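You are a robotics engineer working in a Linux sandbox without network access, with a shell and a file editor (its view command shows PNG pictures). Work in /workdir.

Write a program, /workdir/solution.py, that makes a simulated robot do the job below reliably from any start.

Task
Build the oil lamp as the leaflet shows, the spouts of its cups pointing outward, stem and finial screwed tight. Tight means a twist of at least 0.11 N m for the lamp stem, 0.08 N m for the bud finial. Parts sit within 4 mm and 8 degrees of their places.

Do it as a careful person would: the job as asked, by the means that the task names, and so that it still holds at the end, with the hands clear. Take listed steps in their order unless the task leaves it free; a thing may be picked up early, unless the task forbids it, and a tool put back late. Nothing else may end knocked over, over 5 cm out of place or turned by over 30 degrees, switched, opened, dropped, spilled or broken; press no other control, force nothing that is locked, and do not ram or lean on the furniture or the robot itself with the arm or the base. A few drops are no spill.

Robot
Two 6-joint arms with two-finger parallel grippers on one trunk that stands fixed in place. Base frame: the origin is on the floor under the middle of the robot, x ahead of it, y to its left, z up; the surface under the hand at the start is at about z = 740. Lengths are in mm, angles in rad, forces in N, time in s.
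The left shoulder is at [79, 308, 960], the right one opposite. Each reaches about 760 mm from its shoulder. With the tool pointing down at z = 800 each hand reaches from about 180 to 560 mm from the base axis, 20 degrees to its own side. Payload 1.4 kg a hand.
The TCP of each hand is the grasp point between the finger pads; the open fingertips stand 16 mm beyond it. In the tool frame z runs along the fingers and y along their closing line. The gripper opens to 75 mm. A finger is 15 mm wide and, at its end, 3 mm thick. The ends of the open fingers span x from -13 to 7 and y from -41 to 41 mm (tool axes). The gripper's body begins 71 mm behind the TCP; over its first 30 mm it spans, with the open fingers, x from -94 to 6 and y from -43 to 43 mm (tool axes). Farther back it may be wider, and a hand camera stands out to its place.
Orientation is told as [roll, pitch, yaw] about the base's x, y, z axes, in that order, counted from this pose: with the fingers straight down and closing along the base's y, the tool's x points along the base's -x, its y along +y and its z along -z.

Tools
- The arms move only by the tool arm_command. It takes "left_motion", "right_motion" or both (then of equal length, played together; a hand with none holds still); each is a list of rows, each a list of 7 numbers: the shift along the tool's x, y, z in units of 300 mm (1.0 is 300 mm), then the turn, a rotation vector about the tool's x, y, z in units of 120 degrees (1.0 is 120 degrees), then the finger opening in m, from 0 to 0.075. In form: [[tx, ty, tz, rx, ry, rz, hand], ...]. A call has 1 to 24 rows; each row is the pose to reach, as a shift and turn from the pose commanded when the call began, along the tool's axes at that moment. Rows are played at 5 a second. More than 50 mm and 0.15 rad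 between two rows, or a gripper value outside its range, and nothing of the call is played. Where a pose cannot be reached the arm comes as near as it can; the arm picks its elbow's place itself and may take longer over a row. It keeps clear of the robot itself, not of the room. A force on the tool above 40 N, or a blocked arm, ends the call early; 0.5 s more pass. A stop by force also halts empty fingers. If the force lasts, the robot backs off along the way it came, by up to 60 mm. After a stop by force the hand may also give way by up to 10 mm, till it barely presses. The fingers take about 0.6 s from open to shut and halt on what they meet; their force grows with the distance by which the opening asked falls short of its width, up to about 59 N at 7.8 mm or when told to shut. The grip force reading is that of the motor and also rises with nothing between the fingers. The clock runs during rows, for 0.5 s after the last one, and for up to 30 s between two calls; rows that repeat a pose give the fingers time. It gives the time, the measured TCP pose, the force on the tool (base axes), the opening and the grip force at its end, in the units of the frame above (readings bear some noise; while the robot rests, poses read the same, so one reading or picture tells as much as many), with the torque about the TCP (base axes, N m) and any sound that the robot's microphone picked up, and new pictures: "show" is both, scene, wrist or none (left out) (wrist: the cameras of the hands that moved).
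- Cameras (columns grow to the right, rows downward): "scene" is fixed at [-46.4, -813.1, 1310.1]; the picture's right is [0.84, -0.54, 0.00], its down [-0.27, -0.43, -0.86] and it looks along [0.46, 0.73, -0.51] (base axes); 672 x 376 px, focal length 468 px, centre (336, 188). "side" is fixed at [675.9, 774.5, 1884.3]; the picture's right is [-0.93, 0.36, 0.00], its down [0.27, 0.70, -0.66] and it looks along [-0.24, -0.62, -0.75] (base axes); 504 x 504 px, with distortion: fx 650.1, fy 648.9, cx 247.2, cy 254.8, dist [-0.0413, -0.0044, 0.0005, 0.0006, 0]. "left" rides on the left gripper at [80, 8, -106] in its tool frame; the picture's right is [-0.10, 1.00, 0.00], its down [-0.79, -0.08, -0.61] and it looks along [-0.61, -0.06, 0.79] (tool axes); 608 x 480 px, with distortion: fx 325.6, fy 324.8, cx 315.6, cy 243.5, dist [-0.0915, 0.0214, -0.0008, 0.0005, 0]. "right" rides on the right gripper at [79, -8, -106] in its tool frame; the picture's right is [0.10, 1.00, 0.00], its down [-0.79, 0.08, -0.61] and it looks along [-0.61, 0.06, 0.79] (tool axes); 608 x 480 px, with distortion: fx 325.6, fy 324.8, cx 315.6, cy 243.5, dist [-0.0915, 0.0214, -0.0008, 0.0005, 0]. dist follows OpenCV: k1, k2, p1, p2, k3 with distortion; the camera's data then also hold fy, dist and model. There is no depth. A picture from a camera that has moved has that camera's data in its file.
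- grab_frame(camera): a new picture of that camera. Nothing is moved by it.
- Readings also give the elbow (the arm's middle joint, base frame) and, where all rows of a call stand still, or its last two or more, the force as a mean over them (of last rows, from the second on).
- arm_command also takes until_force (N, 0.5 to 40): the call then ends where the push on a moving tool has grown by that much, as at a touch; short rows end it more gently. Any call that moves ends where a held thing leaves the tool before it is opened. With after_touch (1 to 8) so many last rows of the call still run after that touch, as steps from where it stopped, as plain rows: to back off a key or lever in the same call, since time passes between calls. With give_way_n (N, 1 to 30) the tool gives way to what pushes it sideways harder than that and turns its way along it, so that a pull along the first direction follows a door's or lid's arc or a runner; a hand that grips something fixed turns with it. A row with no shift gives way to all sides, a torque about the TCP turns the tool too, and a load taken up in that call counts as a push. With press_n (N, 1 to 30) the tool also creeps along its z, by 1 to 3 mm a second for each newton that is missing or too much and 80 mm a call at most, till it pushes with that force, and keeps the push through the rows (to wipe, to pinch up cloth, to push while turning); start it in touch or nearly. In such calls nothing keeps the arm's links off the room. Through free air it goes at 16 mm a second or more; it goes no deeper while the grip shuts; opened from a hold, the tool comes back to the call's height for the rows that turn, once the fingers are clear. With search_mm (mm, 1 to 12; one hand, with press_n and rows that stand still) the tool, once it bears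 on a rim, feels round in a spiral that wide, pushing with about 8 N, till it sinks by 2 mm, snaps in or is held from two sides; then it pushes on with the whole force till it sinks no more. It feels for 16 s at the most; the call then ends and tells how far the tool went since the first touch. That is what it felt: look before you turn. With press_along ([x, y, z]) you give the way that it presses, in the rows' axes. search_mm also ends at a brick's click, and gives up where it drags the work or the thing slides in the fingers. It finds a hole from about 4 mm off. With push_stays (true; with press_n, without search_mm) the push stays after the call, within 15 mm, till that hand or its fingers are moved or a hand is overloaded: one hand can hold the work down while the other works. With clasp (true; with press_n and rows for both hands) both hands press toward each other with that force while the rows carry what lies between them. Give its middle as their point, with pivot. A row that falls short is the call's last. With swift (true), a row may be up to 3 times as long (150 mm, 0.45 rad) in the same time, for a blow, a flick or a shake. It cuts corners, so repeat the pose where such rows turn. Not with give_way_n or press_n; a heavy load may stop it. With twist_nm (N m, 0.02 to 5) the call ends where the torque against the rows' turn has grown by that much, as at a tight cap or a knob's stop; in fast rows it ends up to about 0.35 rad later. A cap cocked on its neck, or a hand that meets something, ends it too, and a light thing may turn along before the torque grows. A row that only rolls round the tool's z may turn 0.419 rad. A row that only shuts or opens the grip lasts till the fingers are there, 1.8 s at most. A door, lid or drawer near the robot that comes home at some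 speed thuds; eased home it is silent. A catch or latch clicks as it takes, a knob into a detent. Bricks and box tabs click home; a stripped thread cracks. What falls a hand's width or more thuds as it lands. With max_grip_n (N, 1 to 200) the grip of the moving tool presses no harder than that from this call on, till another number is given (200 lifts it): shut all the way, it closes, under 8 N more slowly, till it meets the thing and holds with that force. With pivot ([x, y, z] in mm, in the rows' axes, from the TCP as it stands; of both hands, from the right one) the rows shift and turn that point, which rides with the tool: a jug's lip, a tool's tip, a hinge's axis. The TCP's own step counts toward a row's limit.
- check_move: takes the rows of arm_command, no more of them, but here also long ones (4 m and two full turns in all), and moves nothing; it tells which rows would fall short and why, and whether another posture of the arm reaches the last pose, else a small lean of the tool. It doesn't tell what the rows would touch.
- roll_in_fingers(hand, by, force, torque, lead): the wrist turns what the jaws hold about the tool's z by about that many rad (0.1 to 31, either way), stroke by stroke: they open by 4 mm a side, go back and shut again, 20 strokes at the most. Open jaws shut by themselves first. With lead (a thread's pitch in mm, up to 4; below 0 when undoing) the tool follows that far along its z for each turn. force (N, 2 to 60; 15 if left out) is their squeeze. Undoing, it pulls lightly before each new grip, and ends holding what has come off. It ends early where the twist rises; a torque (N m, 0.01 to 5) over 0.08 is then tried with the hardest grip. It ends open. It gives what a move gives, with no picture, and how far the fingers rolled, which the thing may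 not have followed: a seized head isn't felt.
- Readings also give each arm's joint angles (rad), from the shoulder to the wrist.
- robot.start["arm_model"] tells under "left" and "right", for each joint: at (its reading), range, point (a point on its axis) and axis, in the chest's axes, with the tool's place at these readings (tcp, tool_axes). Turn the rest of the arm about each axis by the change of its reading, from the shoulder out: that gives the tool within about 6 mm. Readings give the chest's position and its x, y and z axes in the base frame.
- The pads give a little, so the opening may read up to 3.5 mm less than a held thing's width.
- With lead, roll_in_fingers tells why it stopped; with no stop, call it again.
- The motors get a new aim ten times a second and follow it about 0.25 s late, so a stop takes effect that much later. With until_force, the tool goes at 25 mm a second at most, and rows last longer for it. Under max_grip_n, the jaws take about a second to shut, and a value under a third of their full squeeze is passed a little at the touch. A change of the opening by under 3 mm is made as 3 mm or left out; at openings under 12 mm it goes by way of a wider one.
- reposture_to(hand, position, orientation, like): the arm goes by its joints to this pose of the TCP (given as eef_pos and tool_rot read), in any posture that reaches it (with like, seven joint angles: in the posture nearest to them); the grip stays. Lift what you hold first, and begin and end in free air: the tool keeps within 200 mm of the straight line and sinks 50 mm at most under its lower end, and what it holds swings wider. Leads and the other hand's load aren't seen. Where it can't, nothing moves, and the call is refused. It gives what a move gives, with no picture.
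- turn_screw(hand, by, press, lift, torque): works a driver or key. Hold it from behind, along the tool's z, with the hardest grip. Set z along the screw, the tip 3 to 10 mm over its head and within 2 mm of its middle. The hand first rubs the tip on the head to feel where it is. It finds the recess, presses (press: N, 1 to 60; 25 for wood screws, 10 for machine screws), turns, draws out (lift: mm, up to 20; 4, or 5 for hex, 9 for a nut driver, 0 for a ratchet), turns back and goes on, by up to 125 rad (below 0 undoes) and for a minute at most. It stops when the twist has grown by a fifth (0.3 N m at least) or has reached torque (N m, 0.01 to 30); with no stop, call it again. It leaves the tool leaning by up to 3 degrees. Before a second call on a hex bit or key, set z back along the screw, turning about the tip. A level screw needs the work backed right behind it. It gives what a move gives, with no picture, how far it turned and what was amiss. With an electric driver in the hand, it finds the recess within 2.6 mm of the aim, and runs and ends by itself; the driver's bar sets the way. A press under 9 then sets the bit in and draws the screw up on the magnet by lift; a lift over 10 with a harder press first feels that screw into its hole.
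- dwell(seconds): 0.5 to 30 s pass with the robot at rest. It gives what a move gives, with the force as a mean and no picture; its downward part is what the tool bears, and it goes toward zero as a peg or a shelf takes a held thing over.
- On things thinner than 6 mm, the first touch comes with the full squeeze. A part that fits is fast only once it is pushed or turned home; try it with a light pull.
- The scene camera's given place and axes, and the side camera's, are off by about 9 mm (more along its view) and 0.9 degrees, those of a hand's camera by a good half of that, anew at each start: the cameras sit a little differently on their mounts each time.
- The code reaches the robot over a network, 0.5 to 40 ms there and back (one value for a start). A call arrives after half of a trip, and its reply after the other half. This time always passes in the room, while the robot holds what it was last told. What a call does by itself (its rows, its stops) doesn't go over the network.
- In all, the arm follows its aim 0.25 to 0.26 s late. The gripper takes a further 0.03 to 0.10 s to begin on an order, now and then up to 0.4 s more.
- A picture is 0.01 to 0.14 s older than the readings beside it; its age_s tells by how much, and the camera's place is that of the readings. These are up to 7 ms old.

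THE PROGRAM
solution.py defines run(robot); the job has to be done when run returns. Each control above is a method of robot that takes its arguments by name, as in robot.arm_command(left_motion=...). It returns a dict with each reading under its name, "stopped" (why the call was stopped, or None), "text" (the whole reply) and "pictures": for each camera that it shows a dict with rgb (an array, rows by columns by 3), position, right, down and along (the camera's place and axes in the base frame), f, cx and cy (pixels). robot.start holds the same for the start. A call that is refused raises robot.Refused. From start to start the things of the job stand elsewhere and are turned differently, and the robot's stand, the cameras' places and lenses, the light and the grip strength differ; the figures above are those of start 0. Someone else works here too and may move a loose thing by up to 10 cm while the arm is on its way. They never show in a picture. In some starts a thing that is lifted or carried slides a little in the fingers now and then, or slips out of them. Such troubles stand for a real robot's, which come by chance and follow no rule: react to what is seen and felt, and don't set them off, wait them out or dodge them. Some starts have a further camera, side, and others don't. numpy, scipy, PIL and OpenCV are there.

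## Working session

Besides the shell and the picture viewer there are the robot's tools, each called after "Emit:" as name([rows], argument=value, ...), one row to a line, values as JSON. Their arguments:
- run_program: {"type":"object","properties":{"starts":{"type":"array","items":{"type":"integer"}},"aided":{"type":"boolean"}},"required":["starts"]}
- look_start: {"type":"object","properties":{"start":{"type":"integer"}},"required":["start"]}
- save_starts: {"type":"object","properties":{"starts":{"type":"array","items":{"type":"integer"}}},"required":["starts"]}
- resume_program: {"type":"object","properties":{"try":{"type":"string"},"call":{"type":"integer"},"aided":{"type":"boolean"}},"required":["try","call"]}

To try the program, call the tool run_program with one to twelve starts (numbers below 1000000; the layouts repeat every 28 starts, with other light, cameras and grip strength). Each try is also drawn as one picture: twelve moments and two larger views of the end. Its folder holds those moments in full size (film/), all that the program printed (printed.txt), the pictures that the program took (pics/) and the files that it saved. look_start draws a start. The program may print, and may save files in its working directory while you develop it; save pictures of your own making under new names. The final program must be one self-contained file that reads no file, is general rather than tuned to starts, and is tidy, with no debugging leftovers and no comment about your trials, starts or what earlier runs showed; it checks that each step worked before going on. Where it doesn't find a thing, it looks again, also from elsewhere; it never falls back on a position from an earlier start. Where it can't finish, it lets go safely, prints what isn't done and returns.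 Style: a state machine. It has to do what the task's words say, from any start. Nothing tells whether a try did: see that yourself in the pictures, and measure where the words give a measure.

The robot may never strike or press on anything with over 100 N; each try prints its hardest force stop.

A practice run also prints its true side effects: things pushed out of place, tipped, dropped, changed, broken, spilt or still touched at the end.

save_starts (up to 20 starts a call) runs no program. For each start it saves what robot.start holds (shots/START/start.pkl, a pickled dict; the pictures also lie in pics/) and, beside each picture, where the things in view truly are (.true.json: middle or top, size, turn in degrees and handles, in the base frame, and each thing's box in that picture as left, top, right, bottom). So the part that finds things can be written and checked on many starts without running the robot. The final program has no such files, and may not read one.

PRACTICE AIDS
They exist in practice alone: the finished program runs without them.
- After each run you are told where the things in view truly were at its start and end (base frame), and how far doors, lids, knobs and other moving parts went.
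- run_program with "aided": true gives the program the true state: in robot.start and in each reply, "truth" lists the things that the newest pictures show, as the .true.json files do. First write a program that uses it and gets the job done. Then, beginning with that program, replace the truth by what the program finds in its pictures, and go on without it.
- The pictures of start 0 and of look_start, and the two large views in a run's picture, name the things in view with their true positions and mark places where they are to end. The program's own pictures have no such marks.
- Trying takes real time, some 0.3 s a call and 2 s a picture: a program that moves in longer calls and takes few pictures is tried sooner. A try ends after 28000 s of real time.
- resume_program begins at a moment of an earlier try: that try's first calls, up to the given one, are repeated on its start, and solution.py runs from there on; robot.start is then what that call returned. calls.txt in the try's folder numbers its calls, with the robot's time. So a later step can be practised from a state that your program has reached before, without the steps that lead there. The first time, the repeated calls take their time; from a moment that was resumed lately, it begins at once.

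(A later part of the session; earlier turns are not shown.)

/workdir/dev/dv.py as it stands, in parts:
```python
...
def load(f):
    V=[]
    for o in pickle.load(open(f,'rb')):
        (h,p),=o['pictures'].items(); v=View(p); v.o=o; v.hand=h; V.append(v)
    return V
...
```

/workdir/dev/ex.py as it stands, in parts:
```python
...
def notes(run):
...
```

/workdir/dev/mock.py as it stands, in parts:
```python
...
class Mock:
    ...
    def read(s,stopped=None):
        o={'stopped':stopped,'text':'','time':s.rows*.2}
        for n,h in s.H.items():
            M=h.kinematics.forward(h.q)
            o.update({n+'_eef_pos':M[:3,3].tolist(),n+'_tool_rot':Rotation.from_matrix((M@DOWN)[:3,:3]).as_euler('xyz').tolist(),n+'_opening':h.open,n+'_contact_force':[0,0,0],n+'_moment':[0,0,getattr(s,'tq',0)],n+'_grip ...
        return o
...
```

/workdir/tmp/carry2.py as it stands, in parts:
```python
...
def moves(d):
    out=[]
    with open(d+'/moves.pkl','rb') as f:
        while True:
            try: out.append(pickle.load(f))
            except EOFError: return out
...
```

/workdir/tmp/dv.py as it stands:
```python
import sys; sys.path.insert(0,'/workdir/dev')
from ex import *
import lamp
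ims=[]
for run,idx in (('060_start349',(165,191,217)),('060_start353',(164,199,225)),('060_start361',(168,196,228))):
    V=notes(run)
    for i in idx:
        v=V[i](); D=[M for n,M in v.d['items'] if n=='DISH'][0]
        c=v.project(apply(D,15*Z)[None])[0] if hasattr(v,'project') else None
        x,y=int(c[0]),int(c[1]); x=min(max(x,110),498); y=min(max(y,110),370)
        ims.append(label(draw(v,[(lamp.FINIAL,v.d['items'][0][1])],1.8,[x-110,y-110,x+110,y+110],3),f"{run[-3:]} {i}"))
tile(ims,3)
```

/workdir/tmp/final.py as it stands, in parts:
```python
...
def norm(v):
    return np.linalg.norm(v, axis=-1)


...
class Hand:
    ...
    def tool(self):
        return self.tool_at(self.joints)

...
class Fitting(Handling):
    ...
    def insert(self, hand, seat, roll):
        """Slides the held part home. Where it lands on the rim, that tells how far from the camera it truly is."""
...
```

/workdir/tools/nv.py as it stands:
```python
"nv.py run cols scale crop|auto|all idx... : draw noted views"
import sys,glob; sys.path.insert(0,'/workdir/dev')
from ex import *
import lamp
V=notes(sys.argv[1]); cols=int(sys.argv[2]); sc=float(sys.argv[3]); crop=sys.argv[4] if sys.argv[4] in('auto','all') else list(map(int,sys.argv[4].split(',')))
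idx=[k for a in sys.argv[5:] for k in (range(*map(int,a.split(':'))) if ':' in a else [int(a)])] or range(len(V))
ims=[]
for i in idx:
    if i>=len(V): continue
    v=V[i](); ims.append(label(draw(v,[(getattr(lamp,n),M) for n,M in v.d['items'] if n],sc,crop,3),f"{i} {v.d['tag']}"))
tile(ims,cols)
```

Emit:
run_program(starts=[432,441,444,449])

```text
start 432: the program ran to its end; ended at 1660 s after 1019 calls; force stops 1, the hardest at 40 N; side effects: none; picture: runs/063_start432/film.png
truly, at the start (base frame, mm): lamp arm middle [454.0, 334.0, 780.0], turned 0.0 degrees; oil cup middle [518.0, -365.0, 762.0], turned -85.0 degrees; lamp arm middle [454.0, 292.0, 780.0], turned 0.0 degrees; oil cup middle [375.0, -386.0, 753.0], turned -116.0 degrees; lamp arm middle [454.0, 250.0, 780.0], turned 0.0 degrees; oil cup middle [570.0, -130.0, 762.0], turned -37.0 degrees; lamp arm middle [454.0, 208.0, 780.0], turned 0.0 degrees; oil cup middle [543.0, -52.0, 762.0], turned 18.0 degrees; lamp arm middle [454.0, 166.0, 780.0], turned 0.0 degrees; oil cup middle [331.0, -183.0, 762.0], turned 39.0 degrees; locking collar middle [313.0, 102.0, 757.0], turned 152.0 degrees; top dish middle [598.0, -278.0, 755.0], turned 4.0 degrees; lamp stem middle [588.0, 90.0, 756.0], turned -49.0 degrees; bud finial middle [307.0, 20.0, 760.0], turned -81.0 degrees; oil lamp base middle [425.0, 0.0, 805.0], turned -90.0 degrees; red felt board middle [415.0, 0.0, 762.0], turned -90.0 degrees
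truly, at the end (base frame, mm): lamp arm middle [381.0, -69.0, 821.0], turned -49.0 degrees; oil cup middle [406.0, -98.0, 844.0], turned -49.0 degrees; lamp arm middle [312.0, -75.0, 821.0], turned -121.0 degrees; oil cup middle [248.0, -3.0, 844.0], turned 168.0 degrees; lamp arm middle [397.0, -1.0, 821.0], turned 23.0 degrees; oil cup middle [334.0, 72.0, 844.0], turned 95.0 degrees; lamp arm middle [285.0, -11.0, 821.0], turned 167.0 degrees; oil cup middle [431.0, 13.0, 844.0], turned 23.0 degrees; lamp arm middle [337.0, 34.0, 821.0], turned 95.0 degrees; oil cup middle [293.0, -108.0, 844.0], turned -121.0 degrees; locking collar middle [343.0, -24.0, 844.0], turned 18.0 degrees; top dish middle [342.0, -24.0, 920.0], turned 45.0 degrees; lamp stem middle [342.0, -24.0, 897.0], turned 10.0 degrees; bud finial middle [342.0, -24.0, 954.0], turned 28.0 degrees; red pill case middle [330.0, 625.0, 749.0], turned 90.0 degrees; brass paperweight middle [420.0, 625.0, 748.0], turned 100.0 degrees

start 441: the program ran to its end; ended at 1625 s after 1105 calls; force stops 0; side effects: diya cup4 on the floor; picture: runs/063_start441/film.png
truly, at the start (base frame, mm): lamp arm middle [504.0, 384.0, 780.0], turned 0.0 degrees; oil cup middle [345.0, 83.0, 762.0], turned -131.0 degrees; lamp arm middle [504.0, 342.0, 780.0], turned 0.0 degrees; oil cup middle [525.0, -218.0, 762.0], turned 105.0 degrees; lamp arm middle [504.0, 300.0, 780.0], turned 0.0 degrees; oil cup middle [580.0, -352.0, 754.0], turned -170.0 degrees; lamp arm middle [504.0, 258.0, 780.0], turned 0.0 degrees; oil cup middle [593.0, -34.0, 762.0], turned 98.0 degrees; lamp arm middle [504.0, 216.0, 780.0], turned 0.0 degrees; oil cup middle [344.0, -30.0, 762.0], turned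 -55.0 degrees; locking collar middle [600.0, 380.0, 757.0], turned -175.0 degrees; top dish middle [400.0, -296.0, 761.0], turned 76.0 degrees; lamp stem middle [532.0, -62.0, 761.0], turned -127.0 degrees; bud finial middle [607.0, 27.0, 760.0], turned 9.0 degrees; red pill case middle [380.0, 675.0, 749.0], turned 90.0 degrees; brass paperweight middle [470.0, 675.0, 748.0], turned 100.0 degrees
truly, at the end (base frame, mm): lamp arm middle [328.0, 139.0, 821.0], turned 142.0 degrees; oil cup middle [471.0, 100.0, 844.0], turned -2.0 degrees; lamp arm middle [433.0, 101.0, 821.0], turned -2.0 degrees; oil cup middle [294.0, 49.0, 844.0], turned -146.0 degrees; lamp arm middle [390.0, 46.0, 821.0], turned -74.0 degrees; oil cup middle [401.0, 9.0, 844.0], turned -75.0 degrees; lamp arm middle [395.0, 158.0, 821.0], turned 70.0 degrees; oil cup middle [408.0, 194.0, 844.0], turned 70.0 degrees; lamp arm middle [325.0, 70.0, 821.0], turned -146.0 degrees; oil cup middle [-165.0, -333.0, 13.0], turned 29.0 degrees; locking collar middle [374.0, 103.0, 844.0], turned -43.0 degrees; top dish middle [400.0, -296.0, 761.0], turned 76.0 degrees; lamp stem middle [374.0, 103.0, 897.0], turned -51.0 degrees; bud finial middle [608.0, 25.0, 760.0], turned -77.0 degrees
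truly, parts that move: brown mailer right inner wall turns from 90 (shut) to 0 (open) degrees: 0 at the start, 0 to 0 on the way, 0 at the end

start 444: the program ran to its end; ended at 1640 s after 1098 calls; force stops 0; side effects: none; picture: runs/063_start444/film.png
truly, at the start (base frame, mm): lamp arm middle [504.0, 284.0, 780.0], turned 0.0 degrees; oil cup middle [608.0, -106.0, 762.0], turned -3.0 degrees; lamp arm middle [504.0, 242.0, 780.0], turned 0.0 degrees; oil cup middle [339.0, 3.0, 762.0], turned -67.0 degrees; lamp arm middle [504.0, 200.0, 780.0], turned 0.0 degrees; oil cup middle [310.0, -397.0, 762.0], turned -2.0 degrees; lamp arm middle [504.0, 158.0, 780.0], turned 0.0 degrees; oil cup middle [485.0, -228.0, 762.0], turned 49.0 degrees; lamp arm middle [504.0, 116.0, 780.0], turned 0.0 degrees; oil cup middle [402.0, -442.0, 753.0], turned 24.0 degrees; locking collar middle [393.0, 249.0, 757.0], turned 99.0 degrees; top dish middle [571.0, -406.0, 761.0], turned 126.0 degrees; lamp stem middle [450.0, -158.0, 761.0], turned 49.0 degrees; bud finial middle [349.0, -220.0, 760.0], turned -172.0 degrees; oil lamp base middle [475.0, -50.0, 805.0], turned -90.0 degrees; red pill case middle [380.0, 575.0, 749.0], turned 90.0 degrees
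truly, at the end (base frame, mm): lamp arm middle [332.0, 34.0, 821.0], turned 133.0 degrees; oil cup middle [467.0, -26.0, 844.0], turned -10.0 degrees; lamp arm middle [431.0, -19.0, 821.0], turned -10.0 degrees; oil cup middle [385.0, -105.0, 844.0], turned -82.0 degrees; lamp arm middle [380.0, -67.0, 821.0], turned -82.0 degrees; oil cup middle [305.0, 62.0, 844.0], turned 134.0 degrees; lamp arm middle [401.0, 44.0, 821.0], turned 61.0 degrees; oil cup middle [285.0, -50.0, 844.0], turned -155.0 degrees; lamp arm middle [319.0, -34.0, 821.0], turned -154.0 degrees; oil cup middle [418.0, 77.0, 844.0], turned 61.0 degrees; locking collar middle [372.0, -8.0, 844.0], turned 87.0 degrees; top dish middle [372.0, -9.0, 920.0], turned 174.0 degrees; lamp stem middle [372.0, -8.0, 897.0], turned -130.0 degrees; bud finial middle [372.0, -8.0, 954.0], turned 141.0 degrees; red pill case middle [380.0, 575.0, 749.0], turned 90.0 degrees; brown mailer right inner wall middle [430.0, 654.0, 741.0], turned to 0.0 degrees (shut 90.0, open 0.0)
truly, parts that move: brown mailer right front ear turns from 90 (shut) to 0 (open) degrees: -0 at the start, -0 to -0 on the way, -0 at the end; brown mailer right inner wall turns from 90 (shut) to 0 (open) degrees: 0 at the start, 0 to 0 on the way, 0 at the end

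start 449: the program ran to its end; ended at 1674 s after 1062 calls; force stops 0; side effects: none; picture: runs/063_start449/film.png
truly, at the start (base frame, mm): lamp arm middle [504.0, 384.0, 780.0], turned 0.0 degrees; oil cup middle [590.0, -65.0, 762.0], turned 84.0 degrees; lamp arm middle [504.0, 342.0, 780.0], turned 0.0 degrees; oil cup middle [435.0, -62.0, 762.0], turned -88.0 degrees; lamp arm middle [504.0, 300.0, 780.0], turned 0.0 degrees; oil cup middle [449.0, -242.0, 762.0], turned -124.0 degrees; lamp arm middle [504.0, 258.0, 780.0], turned 0.0 degrees; oil cup middle [379.0, -140.0, 762.0], turned 116.0 degrees; lamp arm middle [504.0, 216.0, 780.0], turned 0.0 degrees; oil cup middle [387.0, -345.0, 753.0], turned -177.0 degrees; locking collar middle [589.0, 149.0, 757.0], turned -25.0 degrees; top dish middle [607.0, -264.0, 761.0], turned 177.0 degrees; lamp stem middle [706.0, 324.0, 752.0], turned 33.0 degrees; bud finial middle [364.0, 85.0, 760.0], turned 111.0 degrees; oil lamp base middle [475.0, 50.0, 805.0], turned -90.0 degrees; red felt board middle [465.0, 50.0, 762.0], turned -90.0 degrees
truly, at the end (base frame, mm): lamp arm middle [422.0, 84.0, 821.0], turned 18.0 degrees; oil cup middle [458.0, 96.0, 844.0], turned 18.0 degrees; lamp arm middle [332.0, 17.0, 821.0], turned -126.0 degrees; oil cup middle [309.0, -13.0, 844.0], turned -126.0 degrees; lamp arm middle [310.0, 83.0, 821.0], turned 162.0 degrees; oil cup middle [423.0, -13.0, 844.0], turned -54.0 degrees; lamp arm middle [366.0, 124.0, 821.0], turned 90.0 degrees; oil cup middle [366.0, 162.0, 844.0], turned 90.0 degrees; lamp arm middle [401.0, 18.0, 821.0], turned -54.0 degrees; oil cup middle [274.0, 94.0, 844.0], turned 162.0 degrees; locking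 collar middle [367.0, 66.0, 844.0], turned 74.0 degrees; top dish middle [366.0, 66.0, 920.0], turned -135.0 degrees; lamp stem middle [366.0, 65.0, 897.0], turned 39.0 degrees; bud finial middle [366.0, 65.0, 954.0], turned 130.0 degrees; red pill case middle [380.0, 675.0, 749.0], turned 90.0 degrees; brass paperweight middle [470.0, 675.0, 748.0], turned 100.0 degrees
```

```bash
cd /workdir; for s in 432 441 444 449; do echo == $s; grep "TEST\|plan cup\|set down cup\|^[a-z_]*: \|anew.* cup\|fallen\|built\|Not done\|Error\|seat cup\|part#.*cup.* 1[3-8][0-9]\.[0-9]* -*[0-9.]* [0-9.]*$" runs/063_start$s/out.txt | cut -c1-130; done
```

```text
== 432
TEST rest 0.18106716649498358
30s anew#47 cup 0.44 [ 367.91 -287.41  768.35] 62.30
35s anew#51 cup 0.53 [ 369.1  -286.51  768.67] 61.42
TEST rest 0.06373727709484424
40s anew#58 cup 0.54 [ 377.11 -305.68  766.84] 179.48
TEST flipped [ 377.11 -305.68  766.84] 179.4821061336475
TEST rest 0.06295031255656106
45s anew#66 cup 0.47 [ 318.72 -178.75  763.59] 57.36
TEST rest 0.7624863076318591
51s anew#74 cup 0.64 [305.73 188.34 764.08] 178.92
TEST flipped [305.73 188.34 764.08] 178.92085558533142
52s part#75 cup 0.70 [309.25 191.56 764.09] 179.35 -88.06 834.20
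54s part#78 cup 0.52 [ 378.43 -306.68  761.83] 179.70 -60.46 1319.51
102s plan cup [ 516.12 -368.67  762.02] right True 0.00 0.02 0.00 0.00 0
103s seat cup right 0 0.21 0.00 0.72 slide 1.38
104s plan cup [543.78 -55.13 761.73] right True 0.00 0.58 0.00 0.00 0
105s seat cup right 1 0.01 0.00 13.50 slide 1.26
106s plan cup [ 570.82 -134.46  760.64] right True 0.00 1.11 0.00 0.00 0
111s anew#247 cup 0.54 [ 571.22 -133.29  761.48] 0.41
112s seat cup right 2 0.47 0.00 21.09 slide 1.96
114s plan cup [309.25 191.56 764.09] left False 0.00 5.22 inf 0.00 0.01
115s plan cup [302.94 188.4  760.55] right False 0.00 5.23 inf 0.00 0.01
120s anew#265 cup 0.51 [320.43 198.44 766.07] 177.85
120s plan cup [318.95 195.56 766.62] left False 0.00 5.25 inf 0.00 0.02
pick: left hand out of reach, approached as far as the arm can
127s plan cup [ 378.43 -306.68  761.83] right False 0.00 5.26 inf 0.00 0.01
129s set down cup right [ 416.05 -313.1   773.48] 98.00 2.51 57
137s anew#280 cup 0.51 [ 422.49 -292.6   762.26] 0.97
137s plan cup [ 422.49 -292.6   762.26] right True 0.00 0.04 0.00 0.00 0
142s anew#284 cup 0.51 [ 423.32 -294.61  761.07] 0.60
142s seat cup right 3 0.51 0.00 0.68 slide 0.52
147s plan cup [318.95 195.56 766.62] left False 0.00 5.25 inf 0.00 0.02
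pick: left hand out of reach, approached as far as the arm can
153s plan cup [318.95 195.56 766.62] left False 0.00 5.56 inf 0.00 0.02
pick: stopped in row 4 (left hand): the force on the tool passed its limit at 40 N (the readings are from after the stop); the com
159s plan cup [311.32 191.32 761.42] right False 0.00 5.63 inf 0.00 0.00
165s set down cup right [ 479.97 -263.81  773.49] 98.00 3.79 60
173s anew#329 cup 0.61 [ 483.21 -245.34  762.28] 10.76
173s plan cup [ 483.21 -245.34  762.28] right True 0.00 0.67 0.23 0.00 0
174s seat cup right 4 0.08 0.00 11.17 slide 1.17
The lamp is built.
== 441
TEST rest 0.3492543575232657
TEST rest inf
TEST failed Traceback (most recent call last):
TEST rest 0.6706539491143405
37s anew#60 cup 0.42 [377.15 331.64 768.95] 61.62
42s anew#64 cup 0.50 [377.07 331.14 771.55] 62.43
TEST rest 0.8556148619943271
TEST flipped [402.37 330.63 782.72] 12.3532189616252
45s part#72 cup 0.59 [378.17 336.91 763.59] 178.97 -163.35 1303.66
mount: the arm has slipped out of the fingers
the arm has fallen
78s plan cup [ 527.71 -220.99  762.36] right True 0.00 0.18 0.00 0.00 0
78s seat cup right 3 0.05 0.00 10.92 slide 0.73
81s plan cup [594.4  -36.91 760.22] left True 0.00 1.55 0.05 0.00 0
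81s seat cup left 1 0.59 0.00 50.35 slide 4.81
95s plan cup [ 590.61 -353.47  755.75] right False 0.00 4.98 7.63 0.00 0.38
100s anew#309 cup 0.48 [ 578.93 -354.63  753.21] 61.11
102s plan cup [ 578.96 -354.6   753.  ] right False 0.00 4.27 7.67 0.00 0.38
108s anew#313 cup 0.49 [ 577.24 -356.74  754.07] 60.77
pick: the fingers missed the cup
116s plan cup [ 579.85 -354.26  752.18] right False 0.00 4.36 7.39 0.00 0.39
121s anew#325 cup 0.47 [ 594.53 -357.28  752.24] 60.75
125s plan cup [ 594.6  -357.25  751.64] right False 0.00 5.07 0.77 0.00 0.04
130s anew#329 cup 0.46 [ 597.07 -357.54  751.83] 61.16
131s set down cup right [ 476.3  -239.87  758.39] 60.89 2.63 58
132s plan cup [ 476.85 -226.45  762.6 ] right True 0.00 0.93 0.11 0.00 0
132s seat cup right 4 0.60 0.00 18.56 slide 2.13
136s plan cup [378.17 336.91 763.59] left False 0.00 5.13 inf 0.00 0.01
139s plan cup [383.99 333.09 763.22] left False 0.00 5.14 inf 0.00 0.02
143s anew#373 cup 0.42 [387.9  316.27 759.92] 50.18
144s plan cup [384.21 336.54 762.29] left False 0.00 5.19 inf 0.00 0.01
147s anew#377 cup 0.31 [367.04 339.5  756.31] 65.90
148s plan cup [382.65 332.38 763.02] left False 0.00 5.17 inf 0.00 0.02
150s set down cup left [372.74 391.55 773.67] 98.00 3.18 63
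155s anew#385 cup 0.74 [387.2  399.16 765.73] 5.70
156s plan cup [387.2  399.16 765.73] left True 0.00 0.27 0.02 0.00 0
156s seat cup left 0 0.06 0.00 3.71 slide 1.33
Not done: 1 x cup not fitted; 1 x dish not fitted; 1 x finial not fitted
== 444
TEST rest 0.09226296151358229
TEST rest 2.4752420839508833
30s anew#50 cup 0.60 [ 504.78 -238.28  763.25] 178.83
TEST flipped [ 504.78 -238.28  763.25] 178.8346521825836
TEST rest 0.22803067456568357
36s anew#58 cup 0.55 [ 414.48 -329.31  764.32] 56.20
TEST rest 0.06393370603009715
40s anew#66 cup 0.17 [ 395.86 -351.32  766.2 ] 58.01
TEST failed Traceback (most recent call last):
42s part#74 cup 0.60 [ 409.28 -334.17  764.  ] 178.07 61.39 1327.41
43s part#75 cup 0.68 [ 507.16 -238.46  761.85] 179.46 66.64 1300.35
45s set down cup right [ 535.77 -163.75  749.  ] 0.00 0.13 39
80s plan cup [ 538.12 -159.19  763.18] right True 0.00 0.02 0.00 0.00 0
80s seat cup right 4 0.50 0.00 1.56 slide 0.88
81s plan cup [ 308.09 -398.18  763.21] right True 0.00 0.12 0.00 0.00 0
82s seat cup right 2 0.55 0.00 0.84 slide 2.59
88s plan cup [ 610.26 -109.96  763.04] right True 0.00 1.38 0.00 0.00 0
88s seat cup right 0 0.01 0.00 23.43 slide 0.46
92s plan cup [ 409.28 -334.17  764.  ] right False 0.00 5.05 inf 0.00 0.02
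93s plan cup [ 507.16 -238.46  761.85] right False 0.00 5.23 inf 0.00 0.01
94s plan cup [ 506.88 -239.99  761.2 ] right False 0.00 5.22 inf 0.00 0.01
95s plan cup [ 505.94 -236.58  762.81] right False 0.00 5.21 inf 0.00 0.01
97s set down cup right [ 384.11 -289.61  775.02] 98.00 3.23 60
103s anew#258 cup 0.73 [ 401.95 -300.12  764.21] 14.40
103s plan cup [ 401.95 -300.12  764.21] right True 0.00 0.69 0.21 0.00 0
105s plan cup [ 401.7  -303.    763.04] right True 0.00 0.50 0.11 0.00 0
105s seat cup right 3 0.02 0.00 16.84 slide 2.51
108s plan cup [ 408.89 -336.13  762.02] right False 0.00 5.32 inf 0.01 0.00
109s plan cup [ 406.76 -335.21  762.85] right False 0.00 5.29 inf 0.01 0.00
114s anew#285 cup 0.55 [ 404.96 -334.3   764.73] 178.57
116s set down cup right [ 413.7  -316.81  778.56] 98.00 2.98 62
120s anew#291 cup 0.56 [ 414.04 -316.76  763.63] 61.49
121s plan cup [ 414.04 -316.76  763.63] right False 0.00 3.52 1.85 0.01 0.03
127s anew#295 cup 0.47 [ 412.93 -316.93  764.15] 62.41
128s set down cup right [366.52 226.66 749.  ] 0.00 0.45 62
131s plan cup [366.64 236.02 767.73] left True 0.00 0.03 0.00 0.01 0
pick: stopped in row 7 (left hand): the held thing left the tool; the commanded pose is now the measured one
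the cup has fallen
137s plan cup [366.25 235.85 762.75] left True 0.00 0.17 0.00 0.01 0
137s seat cup left 1 0.43 0.00 11.96 slide 1.85
The lamp is built.
== 449
38s anew#45 cup 0.55 [ 378.61 -143.18  764.52] 1.16
TEST rest 0.3009132437276472
43s anew#52 cup 0.47 [ 370.22 -113.27  773.07] 62.16
48s anew#56 cup 0.51 [ 370.32 -115.54  763.8 ] 61.51
53s anew#60 cup 0.50 [ 368.45 -117.36  763.4 ] 61.42
TEST rest 0.6296139658029867
58s anew#67 cup 0.55 [ 363.87 -161.98  768.87] 178.81
TEST flipped [ 363.87 -161.98  768.87] 178.8088390725619
TEST rest 0.07884152452322757
63s anew#75 cup 0.40 [ 424.27 -228.79  767.74] 62.63
69s anew#79 cup 0.48 [ 425.88 -224.57  768.95] 63.11
TEST rest 0.07521252022133557
74s anew#86 cup 0.20 [ 419.   -231.08  770.48] 63.40
TEST failed Traceback (most recent call last):
77s part#95 cup 0.50 [ 373.81 -158.83  764.45] 178.96 88.34 824.60
79s part#101 cup 0.52 [ 434.47 -232.01  760.19] 178.40 -174.14 1319.82
118s plan cup [ 386.34 -348.27  751.76] right True 0.00 0.18 0.01 0.00 0
124s anew#239 cup 0.52 [ 384.96 -346.79  751.84] 1.39
124s seat cup right 4 0.02 0.00 10.99 slide 0.23
126s plan cup [436.93 -63.12 765.14] right True 0.00 0.40 0.01 0.00 0
126s seat cup right 0 0.41 0.00 16.64 slide 1.07
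128s plan cup [591.81 -66.72 761.47] right True 0.00 1.12 0.02 0.00 0
133s anew#272 cup 0.54 [593.62 -67.95 759.91] 0.16
134s seat cup right 2 0.12 0.00 25.27 slide 0.56
137s plan cup [ 434.47 -232.01  760.19] right False 0.00 5.11 inf 0.01 0.03
140s anew#302 cup 0.56 [ 435.74 -229.01  760.35] 178.44
142s set down cup right [ 421.67 -262.17  773.48] 98.00 2.60 61
146s anew#308 cup 0.62 [ 417.06 -286.82  768.7 ] 160.21
147s plan cup [ 373.81 -158.83  764.45] right False 0.00 5.17 inf 0.01 0.01
148s plan cup [ 376.86 -153.5   760.99] right False 0.00 5.20 inf 0.01 0.01
152s anew#313 cup 0.29 [ 355.35 -171.59  759.29] 59.06
153s plan cup [ 377.42 -157.49  761.05] left False 0.00 5.18 inf 0.01 0.01
157s anew#317 cup 0.46 [ 378.43 -155.37  766.09] 178.48
158s plan cup [ 378.43 -155.37  766.09] right False 0.00 5.12 inf 0.01 0.03
163s set down cup right [ 382.78 -183.43  775.87] 98.00 3.00 62
167s anew#327 cup 0.63 [ 400.16 -197.14  767.66] 172.77
168s plan cup [ 400.16 -197.14  767.66] left False 0.00 5.08 inf 0.01 0.08
175s anew#331 cup 0.48 [ 406.26 -198.19  765.8 ] 1.57
175s plan cup [ 406.22 -198.14  765.79] right True 0.00 0.12 0.01 0.01 0
176s seat cup right 3 0.60 0.00 1.35 slide 1.80
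181s plan cup [ 417.06 -286.82  768.7 ] right False 0.00 5.55 inf 0.18 0.13
186s anew#355 cup 0.52 [ 410.68 -290.26  759.77] 0.99
186s plan cup [ 410.68 -290.26  759.77] right True -54.00 1.43 0.00 0.18 0
190s plan cup [ 410.68 -290.26  759.77] right True 0.00 0.25 0.00 0.04 0
190s seat cup right 1 0.27 0.00 3.54 slide 0.29
plan: no hand can take the dish as it lies
The lamp is built.
```

```bash
cd /workdir; sed -n '/^114s plan cup/,/^165s set down/p' runs/063_start432/out.txt | grep -v "moving\|fitted#\|spout\|lamp#\|STATE" | cut -c1-200 | awk 'NR<22 || NR>50'; grep -A12 "TEST rest inf" runs/063_start441/out.txt | cut -c1-160; tail -12 runs/063_start441/out.txt | cut -c1-160
```

```text
114s plan cup [309.25 191.56 764.09] left False 0.00 5.22 inf 0.00 0.01
114s examine#261 cup 0.57 [4.59 3.25 3.62][ 0.18 0.19 57.08]
114s replan [-3.46 3.27 8.24][38.76 -0.83 41.89] 0.22 inf
115s plan cup [302.94 188.4  760.55] right False 0.00 5.23 inf 0.00 0.01
115s examine#262 cup 0.50 [-9.8 -1.64 -6.21][  1.6  -1.73 -150.34]
117s retilt#263 cup 0.50 0.28 [317.2  195.57 759.9 ] 15.99 177.35
120s retilt#264 cup 0.51 0.36 [311.97 200.72 762.02] 13.98 87.60
120s anew#265 cup 0.51 [320.43 198.44 766.07] 177.85
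120s replan [-20.84 -9.49 11.06][-101.95  -1.83 -110.5 ] 0.22 inf
120s plan cup [318.95 195.56 766.62] left False 0.00 5.25 inf 0.00 0.02
121s route 12 3 40
pick: left hand out of reach, approached as far as the arm can
127s plan cup [ 378.43 -306.68  761.83] right False 0.00 5.26 inf 0.00 0.01
127s examine#273 cup 0.55 [-2.54 0.33 -0.67][ 0.03 -1.61 -0.26]
127s refind#274 cup 0.53 146 [-0.75 -0.4 -0.31][-0.12 0.  -0.41]
127s at grasp [-0.66 -0.35 -0.5 ][-0.07 -0.15 0.1 ] [-0.2, -1.4, 2.9]
127s grip 39.70
127s held#275 0.61 0.61 165 [1.79 0.03 0.43][-0.25 -0.54 0.22]
129s set down cup right [ 416.05 -313.1   773.48] 98.00 2.51 57
130s held#276 0.52 0.52 161 [-0.34 0.21 0.67][ 0.25 -0.22 0.52]
130s down [-0.87 -4.01 0.45][-0.1  0.16 0.2 ] [0.0, 1.2, 3.9]
145s sight#295 0.57 0.45 [-0.33 -2.47 20.93][ 0.27 0.01 -0.05] [0.2, -0.6, -0.6]
145s   miss [1.01 1.37] 0.05 12.36
145s     tap [-6.25  0.   -0.  ] [-6.02  1.53  1.95] [11.  12.5 19. ]
146s sight#297 0.57 0.44 [-0.32 -2.73 20.63][ 0.32 0.23 -0.01] [0.2, -0.6, -1.8]
146s   miss [0.88 1.09] 0.01 12.06
146s     tap [-5.08  1.58 -0.  ] [-8.56  1.5   1.95] [11.  16.5 19. ]
146s     tap [ 3.48  0.   -0.  ] [-0.07  0.01  0.26] [13.  12.5 19. ]
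146s     tap [ 3.55  0.   -0.  ] [4.71 0.13 1.04] [13.  12.5 19. ]
146s sight#299 0.57 0.44 [-0.33 -2.62 20.78][ 0.26 0.15 -0.04] [-0.1, -0.6, -0.6]
146s   miss [0.93 1.21] 0.04 12.22
146s     tap [-5.59  1.51 -0.  ] [-10.21   1.39   1.08] [ 9.  16.5 19. ]
146s     tap [ 4.62  0.   -0.  ] [6.55 0.25 1.99] [13.  12.5 19. ]
146s     tap [-1.93 -0.   -0.  ] [-2.37 -0.1  -0.82] [ 9.  12.5 19. ]
146s sight#301 0.54 0.46 [-0.23 0.38 0.36][0.18 0.04 0.03] [-0.2, 2.9, 1.3]
147s plan cup [318.95 195.56 766.62] left False 0.00 5.25 inf 0.00 0.02
pick: left hand out of reach, approached as far as the arm can
153s plan cup [318.95 195.56 766.62] left False 0.00 5.56 inf 0.00 0.02
153s examine#311 cup 0.62 [-6.67 1.5  5.72][-1.54 -0.83 2.15]
153s refind#312 cup 0.53 172 [-1.14 1.74 -0.59][ 0.1  0.32 -0.32]
pick: stopped in row 4 (left hand): the force on the tool passed its limit at 40 N (the readings are from after the stop); the commanded pose is now the measured one
159s plan cup [311.32 191.32 761.42] right False 0.00 5.63 inf 0.00 0.00
160s examine#320 cup 0.45 [ 7.91 -4.56 -4.83][ -0.55  0.69 -110.87]
161s retilt#321 cup 0.45 0.37 [305.1  194.84 765.42] 8.63 67.47
163s retilt#322 finial 0.30 0.30 [315.23 198.8  756.08] 102.24 96.70
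163s anew#323 finial 0.30 [313.03 197.27 757.28] 99.43
163s refind#324 cup 0.38 156 [-0.16 0.27 1.37][ 0.17 -0.72 0.16]
163s at grasp [-2.15 -1.39 -0.21][ 0.16 -0.33 -0.03] [-2.6, -4.3, 3.2]
163s grip 41.00
163s held#325 0.43 0.44 120 [ 0.09 -0.27 -0.53][ 0.22 1.5 -0.38]
165s set down cup right [ 479.97 -263.81  773.49] 98.00 3.79 60
TEST rest inf
TEST failed Traceback (most recent call last):
  File "/workdir/dev/lamp.py", line 1285, in travel
    hand.follow(*route(hand, tool, self.bench.obstacles()), hold=hold)
                 ~~~~~^^^^^^^^^^^^^^^^^^^^^^^^^^^^^^^^^^^^
  File "/workdir/dev/lamp.py", line 1207, in route
    raise OutOfReach("no free way for the arm")
lamp.OutOfReach: no free way for the arm

30s lamp#46 0.63 360 [-0.65 -2.35 1.17][-0.17 -0.12 -0.25]
30s     moving [0.35 0.12 0.07][ 0.02 -0.06 -0.3 ]
31s lamp#47 0.62 365 [ 1.17 2.05 -0.16][-0.01 -0.  0.38]
31s fitted#48 arm 0 0.23 96 [0.36 0.12 0.51][ 0.02 -0.12 -0.87]
181s explored#500 right 84.00 54.61 0 [0, 0, 0, 1, 0, 0]
181s     moving [ 0.85 0.03 -0.22][-0.01 0.1 -0.26]
181s explored#501 right 4.96 44.63 0 [0, 0, 0, 1, 0, 0]
181s explored#502 left 3.90 23.25 0 [0, 0, 0, 1, 0, 0]
181s explored#503 left 2.85 18.27 0 [0, 0, 0, 1, 0, 0]
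181s     moving [ 0.58 -0.18 0.26][ 0.  0.01 -0.33]
181s explored#504 left 2.36 15.66 0 [0, 0, 0, 1, 0, 0]
181s explored#505 left 2.05 13.80 2 [0, 0, 0, 1, 0, 0]
not found: cup
181s STATE give_up
Not done: 1 x cup not fitted; 1 x dish not fitted; 1 x finial not fitted
REAL 1033.1319634914398
```

```bash
cd /workdir; python tools/nv.py 063_start432 4 0.8 0,0,608,400 261 262 311 312 320 324 325 273; python - <<'E'
import sys; sys.path.insert(0,'dev')
from ex import *
V=notes('063_start432')
for i in (261,262,311,312,320,324):
    v=V[i](); print(i,v.d['tag'],v.tool[:3,3].round(0),'z',v.tool[:3,2].round(2),'cam',v.pose[:3,3].round(0))
E
grep -n "force on the tool\|out of reach" runs/063_start432/calls.txt | cut -c1-300; python - <<'E'
L=open('/workdir/runs/063_start432/calls.txt').read().split('\n')
print(len(L)); print('\n'.join(l[:220] for l in L[:3]))
E
```

```text
261 examine [307. 233. 796.] z [-0.01 -0.68 -0.73] cam [310. 360. 820.]
262 examine [283. 160. 793.] z [ 0.34  0.59 -0.74] cam [227.  44. 816.]
311 examine [292. 222. 805.] z [ 0.49 -0.48 -0.72] cam [203. 314. 827.]
312 refind [296. 208. 775.] z [ 0.45 -0.52 -0.73] cam [212. 303. 799.]
320 examine [285. 155. 788.] z [ 0.36  0.61 -0.71] cam [227.  39. 805.]
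324 refind [306. 180. 785.] z [ 0.37  0.63 -0.68] cam [248.  64. 798.]
1020
1 0.8 s reposture_to
2 2.7 s arm_command
3 3.4 s reposture_to
```

View /workdir/tmp/a.png

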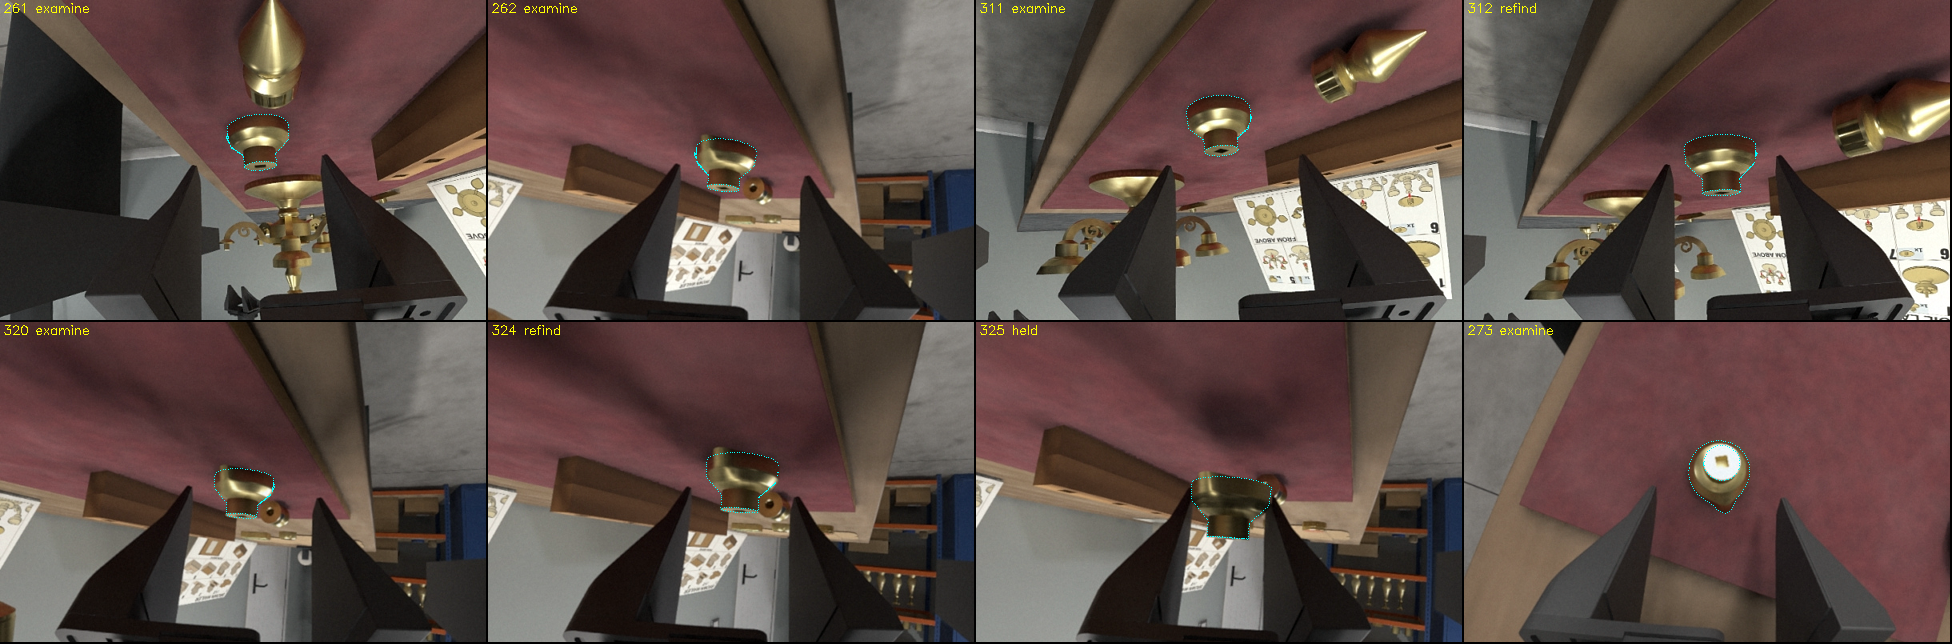

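```bash
cd /workdir; cat src/15_dev* | cut -c1-220; sed -n '/^class Obstacles/,/^def effort/p' src/50_bench* | head -70; sed -n '/def strain/,/^    def [a-z_]*(self/p' src/40_hand*
```

```text
NOTES = []  #DEV
def note(tag, view, items, *values):  #DEV
    import pickle, time  #DEV
    np.set_printoptions(precision=2, suppress=True, linewidth=200)  #DEV
    def text(v):  #DEV
        if isinstance(v, np.ndarray) and v.shape == (6,): return f"{v[:3]}{v[3:] / DEG}".replace("  ", " ")  #DEV
        return f"{v:.2f}" if isinstance(v, (float, np.floating)) else str([int(x) for x in v]) if isinstance(v, list) and v and isinstance(v[0], np.integer) else str(v)  #DEV
    mark = ""  #DEV
    if view is not None:  #DEV
        mark = f"#{len(NOTES)}"; NOTES.append(0)  #DEV
        names = {id(v): k for k, v in globals().items() if isinstance(v, Shape)}  #DEV
        pic = dict(jpg=cv2.imencode(".jpg", view.rgb, [cv2.IMWRITE_JPEG_QUALITY, 97, cv2.IMWRITE_JPEG_SAMPLING_FACTOR, cv2.IMWRITE_JPEG_SAMPLING_FACTOR_444])[1], f=view.focal[0], fy=view.focal[1], cx=view.middle[0] + .5,
        with open("notes.pkl", "ab") as f: pickle.dump(dict(tag=tag, pic=pic, pose=view.pose, tool=view.tool, joints=view.joints, opening=view.opening, items=[(names.get(id(s)), M) for s, M in items]), f)  #DEV
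    print(f"{time.process_time():.0f}s {tag}{mark}", *map(text, values))  #DEV
class Obstacles:
    """Points on the things that a hand has to keep off, and the bench on which they stand."""

    def __init__(self, points, bench):
        self.tree, self.bench = cKDTree(points), bench

    def clearance(self, poses, balls, enough=25):
        """Least gap between balls that ride with each pose and anything else."""
        centres = apply(poses.reshape(-1, 4, 4), balls[:, :3])
        gaps = centres[..., 2] - self.bench.floor(centres)
        for group in (balls[:, 3] < 12, balls[:, 3] >= 12):
            if group.any():
                near = self.tree.query(centres[:, group], distance_upper_bound=balls[group, 3].max() + enough)[0]
                gaps[:, group] = np.minimum(gaps[:, group], near)
        return np.minimum((gaps - balls[:, 3]).min(1), enough).reshape(poses.shape[:-2])


def hand_balls(hand):
    """Balls that fill a hand and the part that it holds."""
    balls = gripper_balls(hand.reading("opening") if hand.part else max(hand.asked, hand.reading("opening")))
    if hand.part:
        load = hand.part.kind.balls
        balls = np.r_[balls, np.c_[apply(hand.held, load[:, :3]), load[:, 3]]]
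    return balls


def effort(hand, tools, openings, obstacles, lift=30):
    def strain(self, tools):
        """Cost of tool poses near the joints' limits or the robot's stand; infinite beyond them."""
        room = self.joints_for(tools)[1]
        balls = apply(tools, [[0, 0, 0], [-20, 0, -45], [-44, 0, -90], [-44, 0, -166], [-44, 0, -230], [87, 0, -116]])
        over = np.stack([balls[..., 0], abs(balls[..., 1]), balls[..., 2]], -1) - [174, 435, 880]
        stand = norm(np.maximum(over, 0)) + np.minimum(over.max(-1), 0)
        shoulder = np.hypot(norm((balls - self.shoulder)[..., :2]), np.maximum(balls[..., 2] - 993, 0)) - 70
        other_arm = norm((balls - self.shoulder * [1, -1, 1])[..., :2]) - 110
        gap = (np.min([stand, shoulder, other_arm], 0) - [7, 35, 50, 24, 5, -8]).min(-1)
        overreach = np.maximum(-self.kinematics.angles(tools)[1], 0)
        cost = np.maximum(1 - room / 0.25, 0) ** 2 + 2 * np.maximum(1 - gap / 35, 0) ** 2 + (overreach / 14) ** 2
        return np.where((room > 0.03) & (gap > 0), cost, np.inf)

    # Readings

    def reading(self, what):
```

```bash
cd /workdir; grep -n "moves.pkl" src/* dev/ex.py | cut -c1-330; python - <<'E'
import sys,pickle; sys.path.insert(0,'dev')
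from ex import *
f=open('runs/063_start432/moves.pkl','rb'); M=[]
while True:
    try: M.append(pickle.load(f))
    except EOFError: break
print(len(M),type(M[0]))
for i,m in enumerate(M):
    r=[x for x in (m.values() if isinstance(m,dict) else m) if isinstance(x,dict)]
    r=r[0] if r else m
    t=str(r.get('text',''))+str(r.get('stopped'))+' '.join(r.keys())
    if 'limit at 40' in t or 'out of reach' in t:
        for k in (i-1,i):
            q=[x for x in (M[k].values() if isinstance(M[k],dict) else M[k]) if isinstance(x,dict)]; q=q[0] if q else M[k]
            print(k,{a:b for a,b in q.items() if a.startswith('left') or 'reach' in a or a=='stopped'})
E
```

```text
src/40_hand.py:249:        with open("moves.pkl", "ab") as f: __import__("pickle").dump((self.name, path, np.array(aims), self.joints, hold, self.part and self.part.kind.name), f)  #DEV
339 <class 'tuple'>Traceback (most recent call last):
  File "<stdin>", line 11, in <module>
AttributeError: 'tuple' object has no attribute 'get'
```

```bash
cd /workdir; sed -n '/    def call/,$p' src/40_hand* | cut -c1-160 | head -150; python - <<'E'
import sys,pickle; sys.path.insert(0,'dev')
from ex import *
f=open('runs/063_start432/moves.pkl','rb'); M=[]
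while True:
    try: M.append(pickle.load(f))
    except EOFError: break
for i,m in enumerate(M):
    p=np.asarray(m[1])
    e=p[-1][:3,3] if p.ndim==3 else p[-1]
    if m[0]=='left' and p.ndim==3 and norm(e-[300,215,790])<45 and i>200: print(i,e.round(0),p[-1][:3,2].round(2),'aim',m[2][-1].round(2),'got',np.round(m[3],2),m[4])
E
```

```text
(no output)
```

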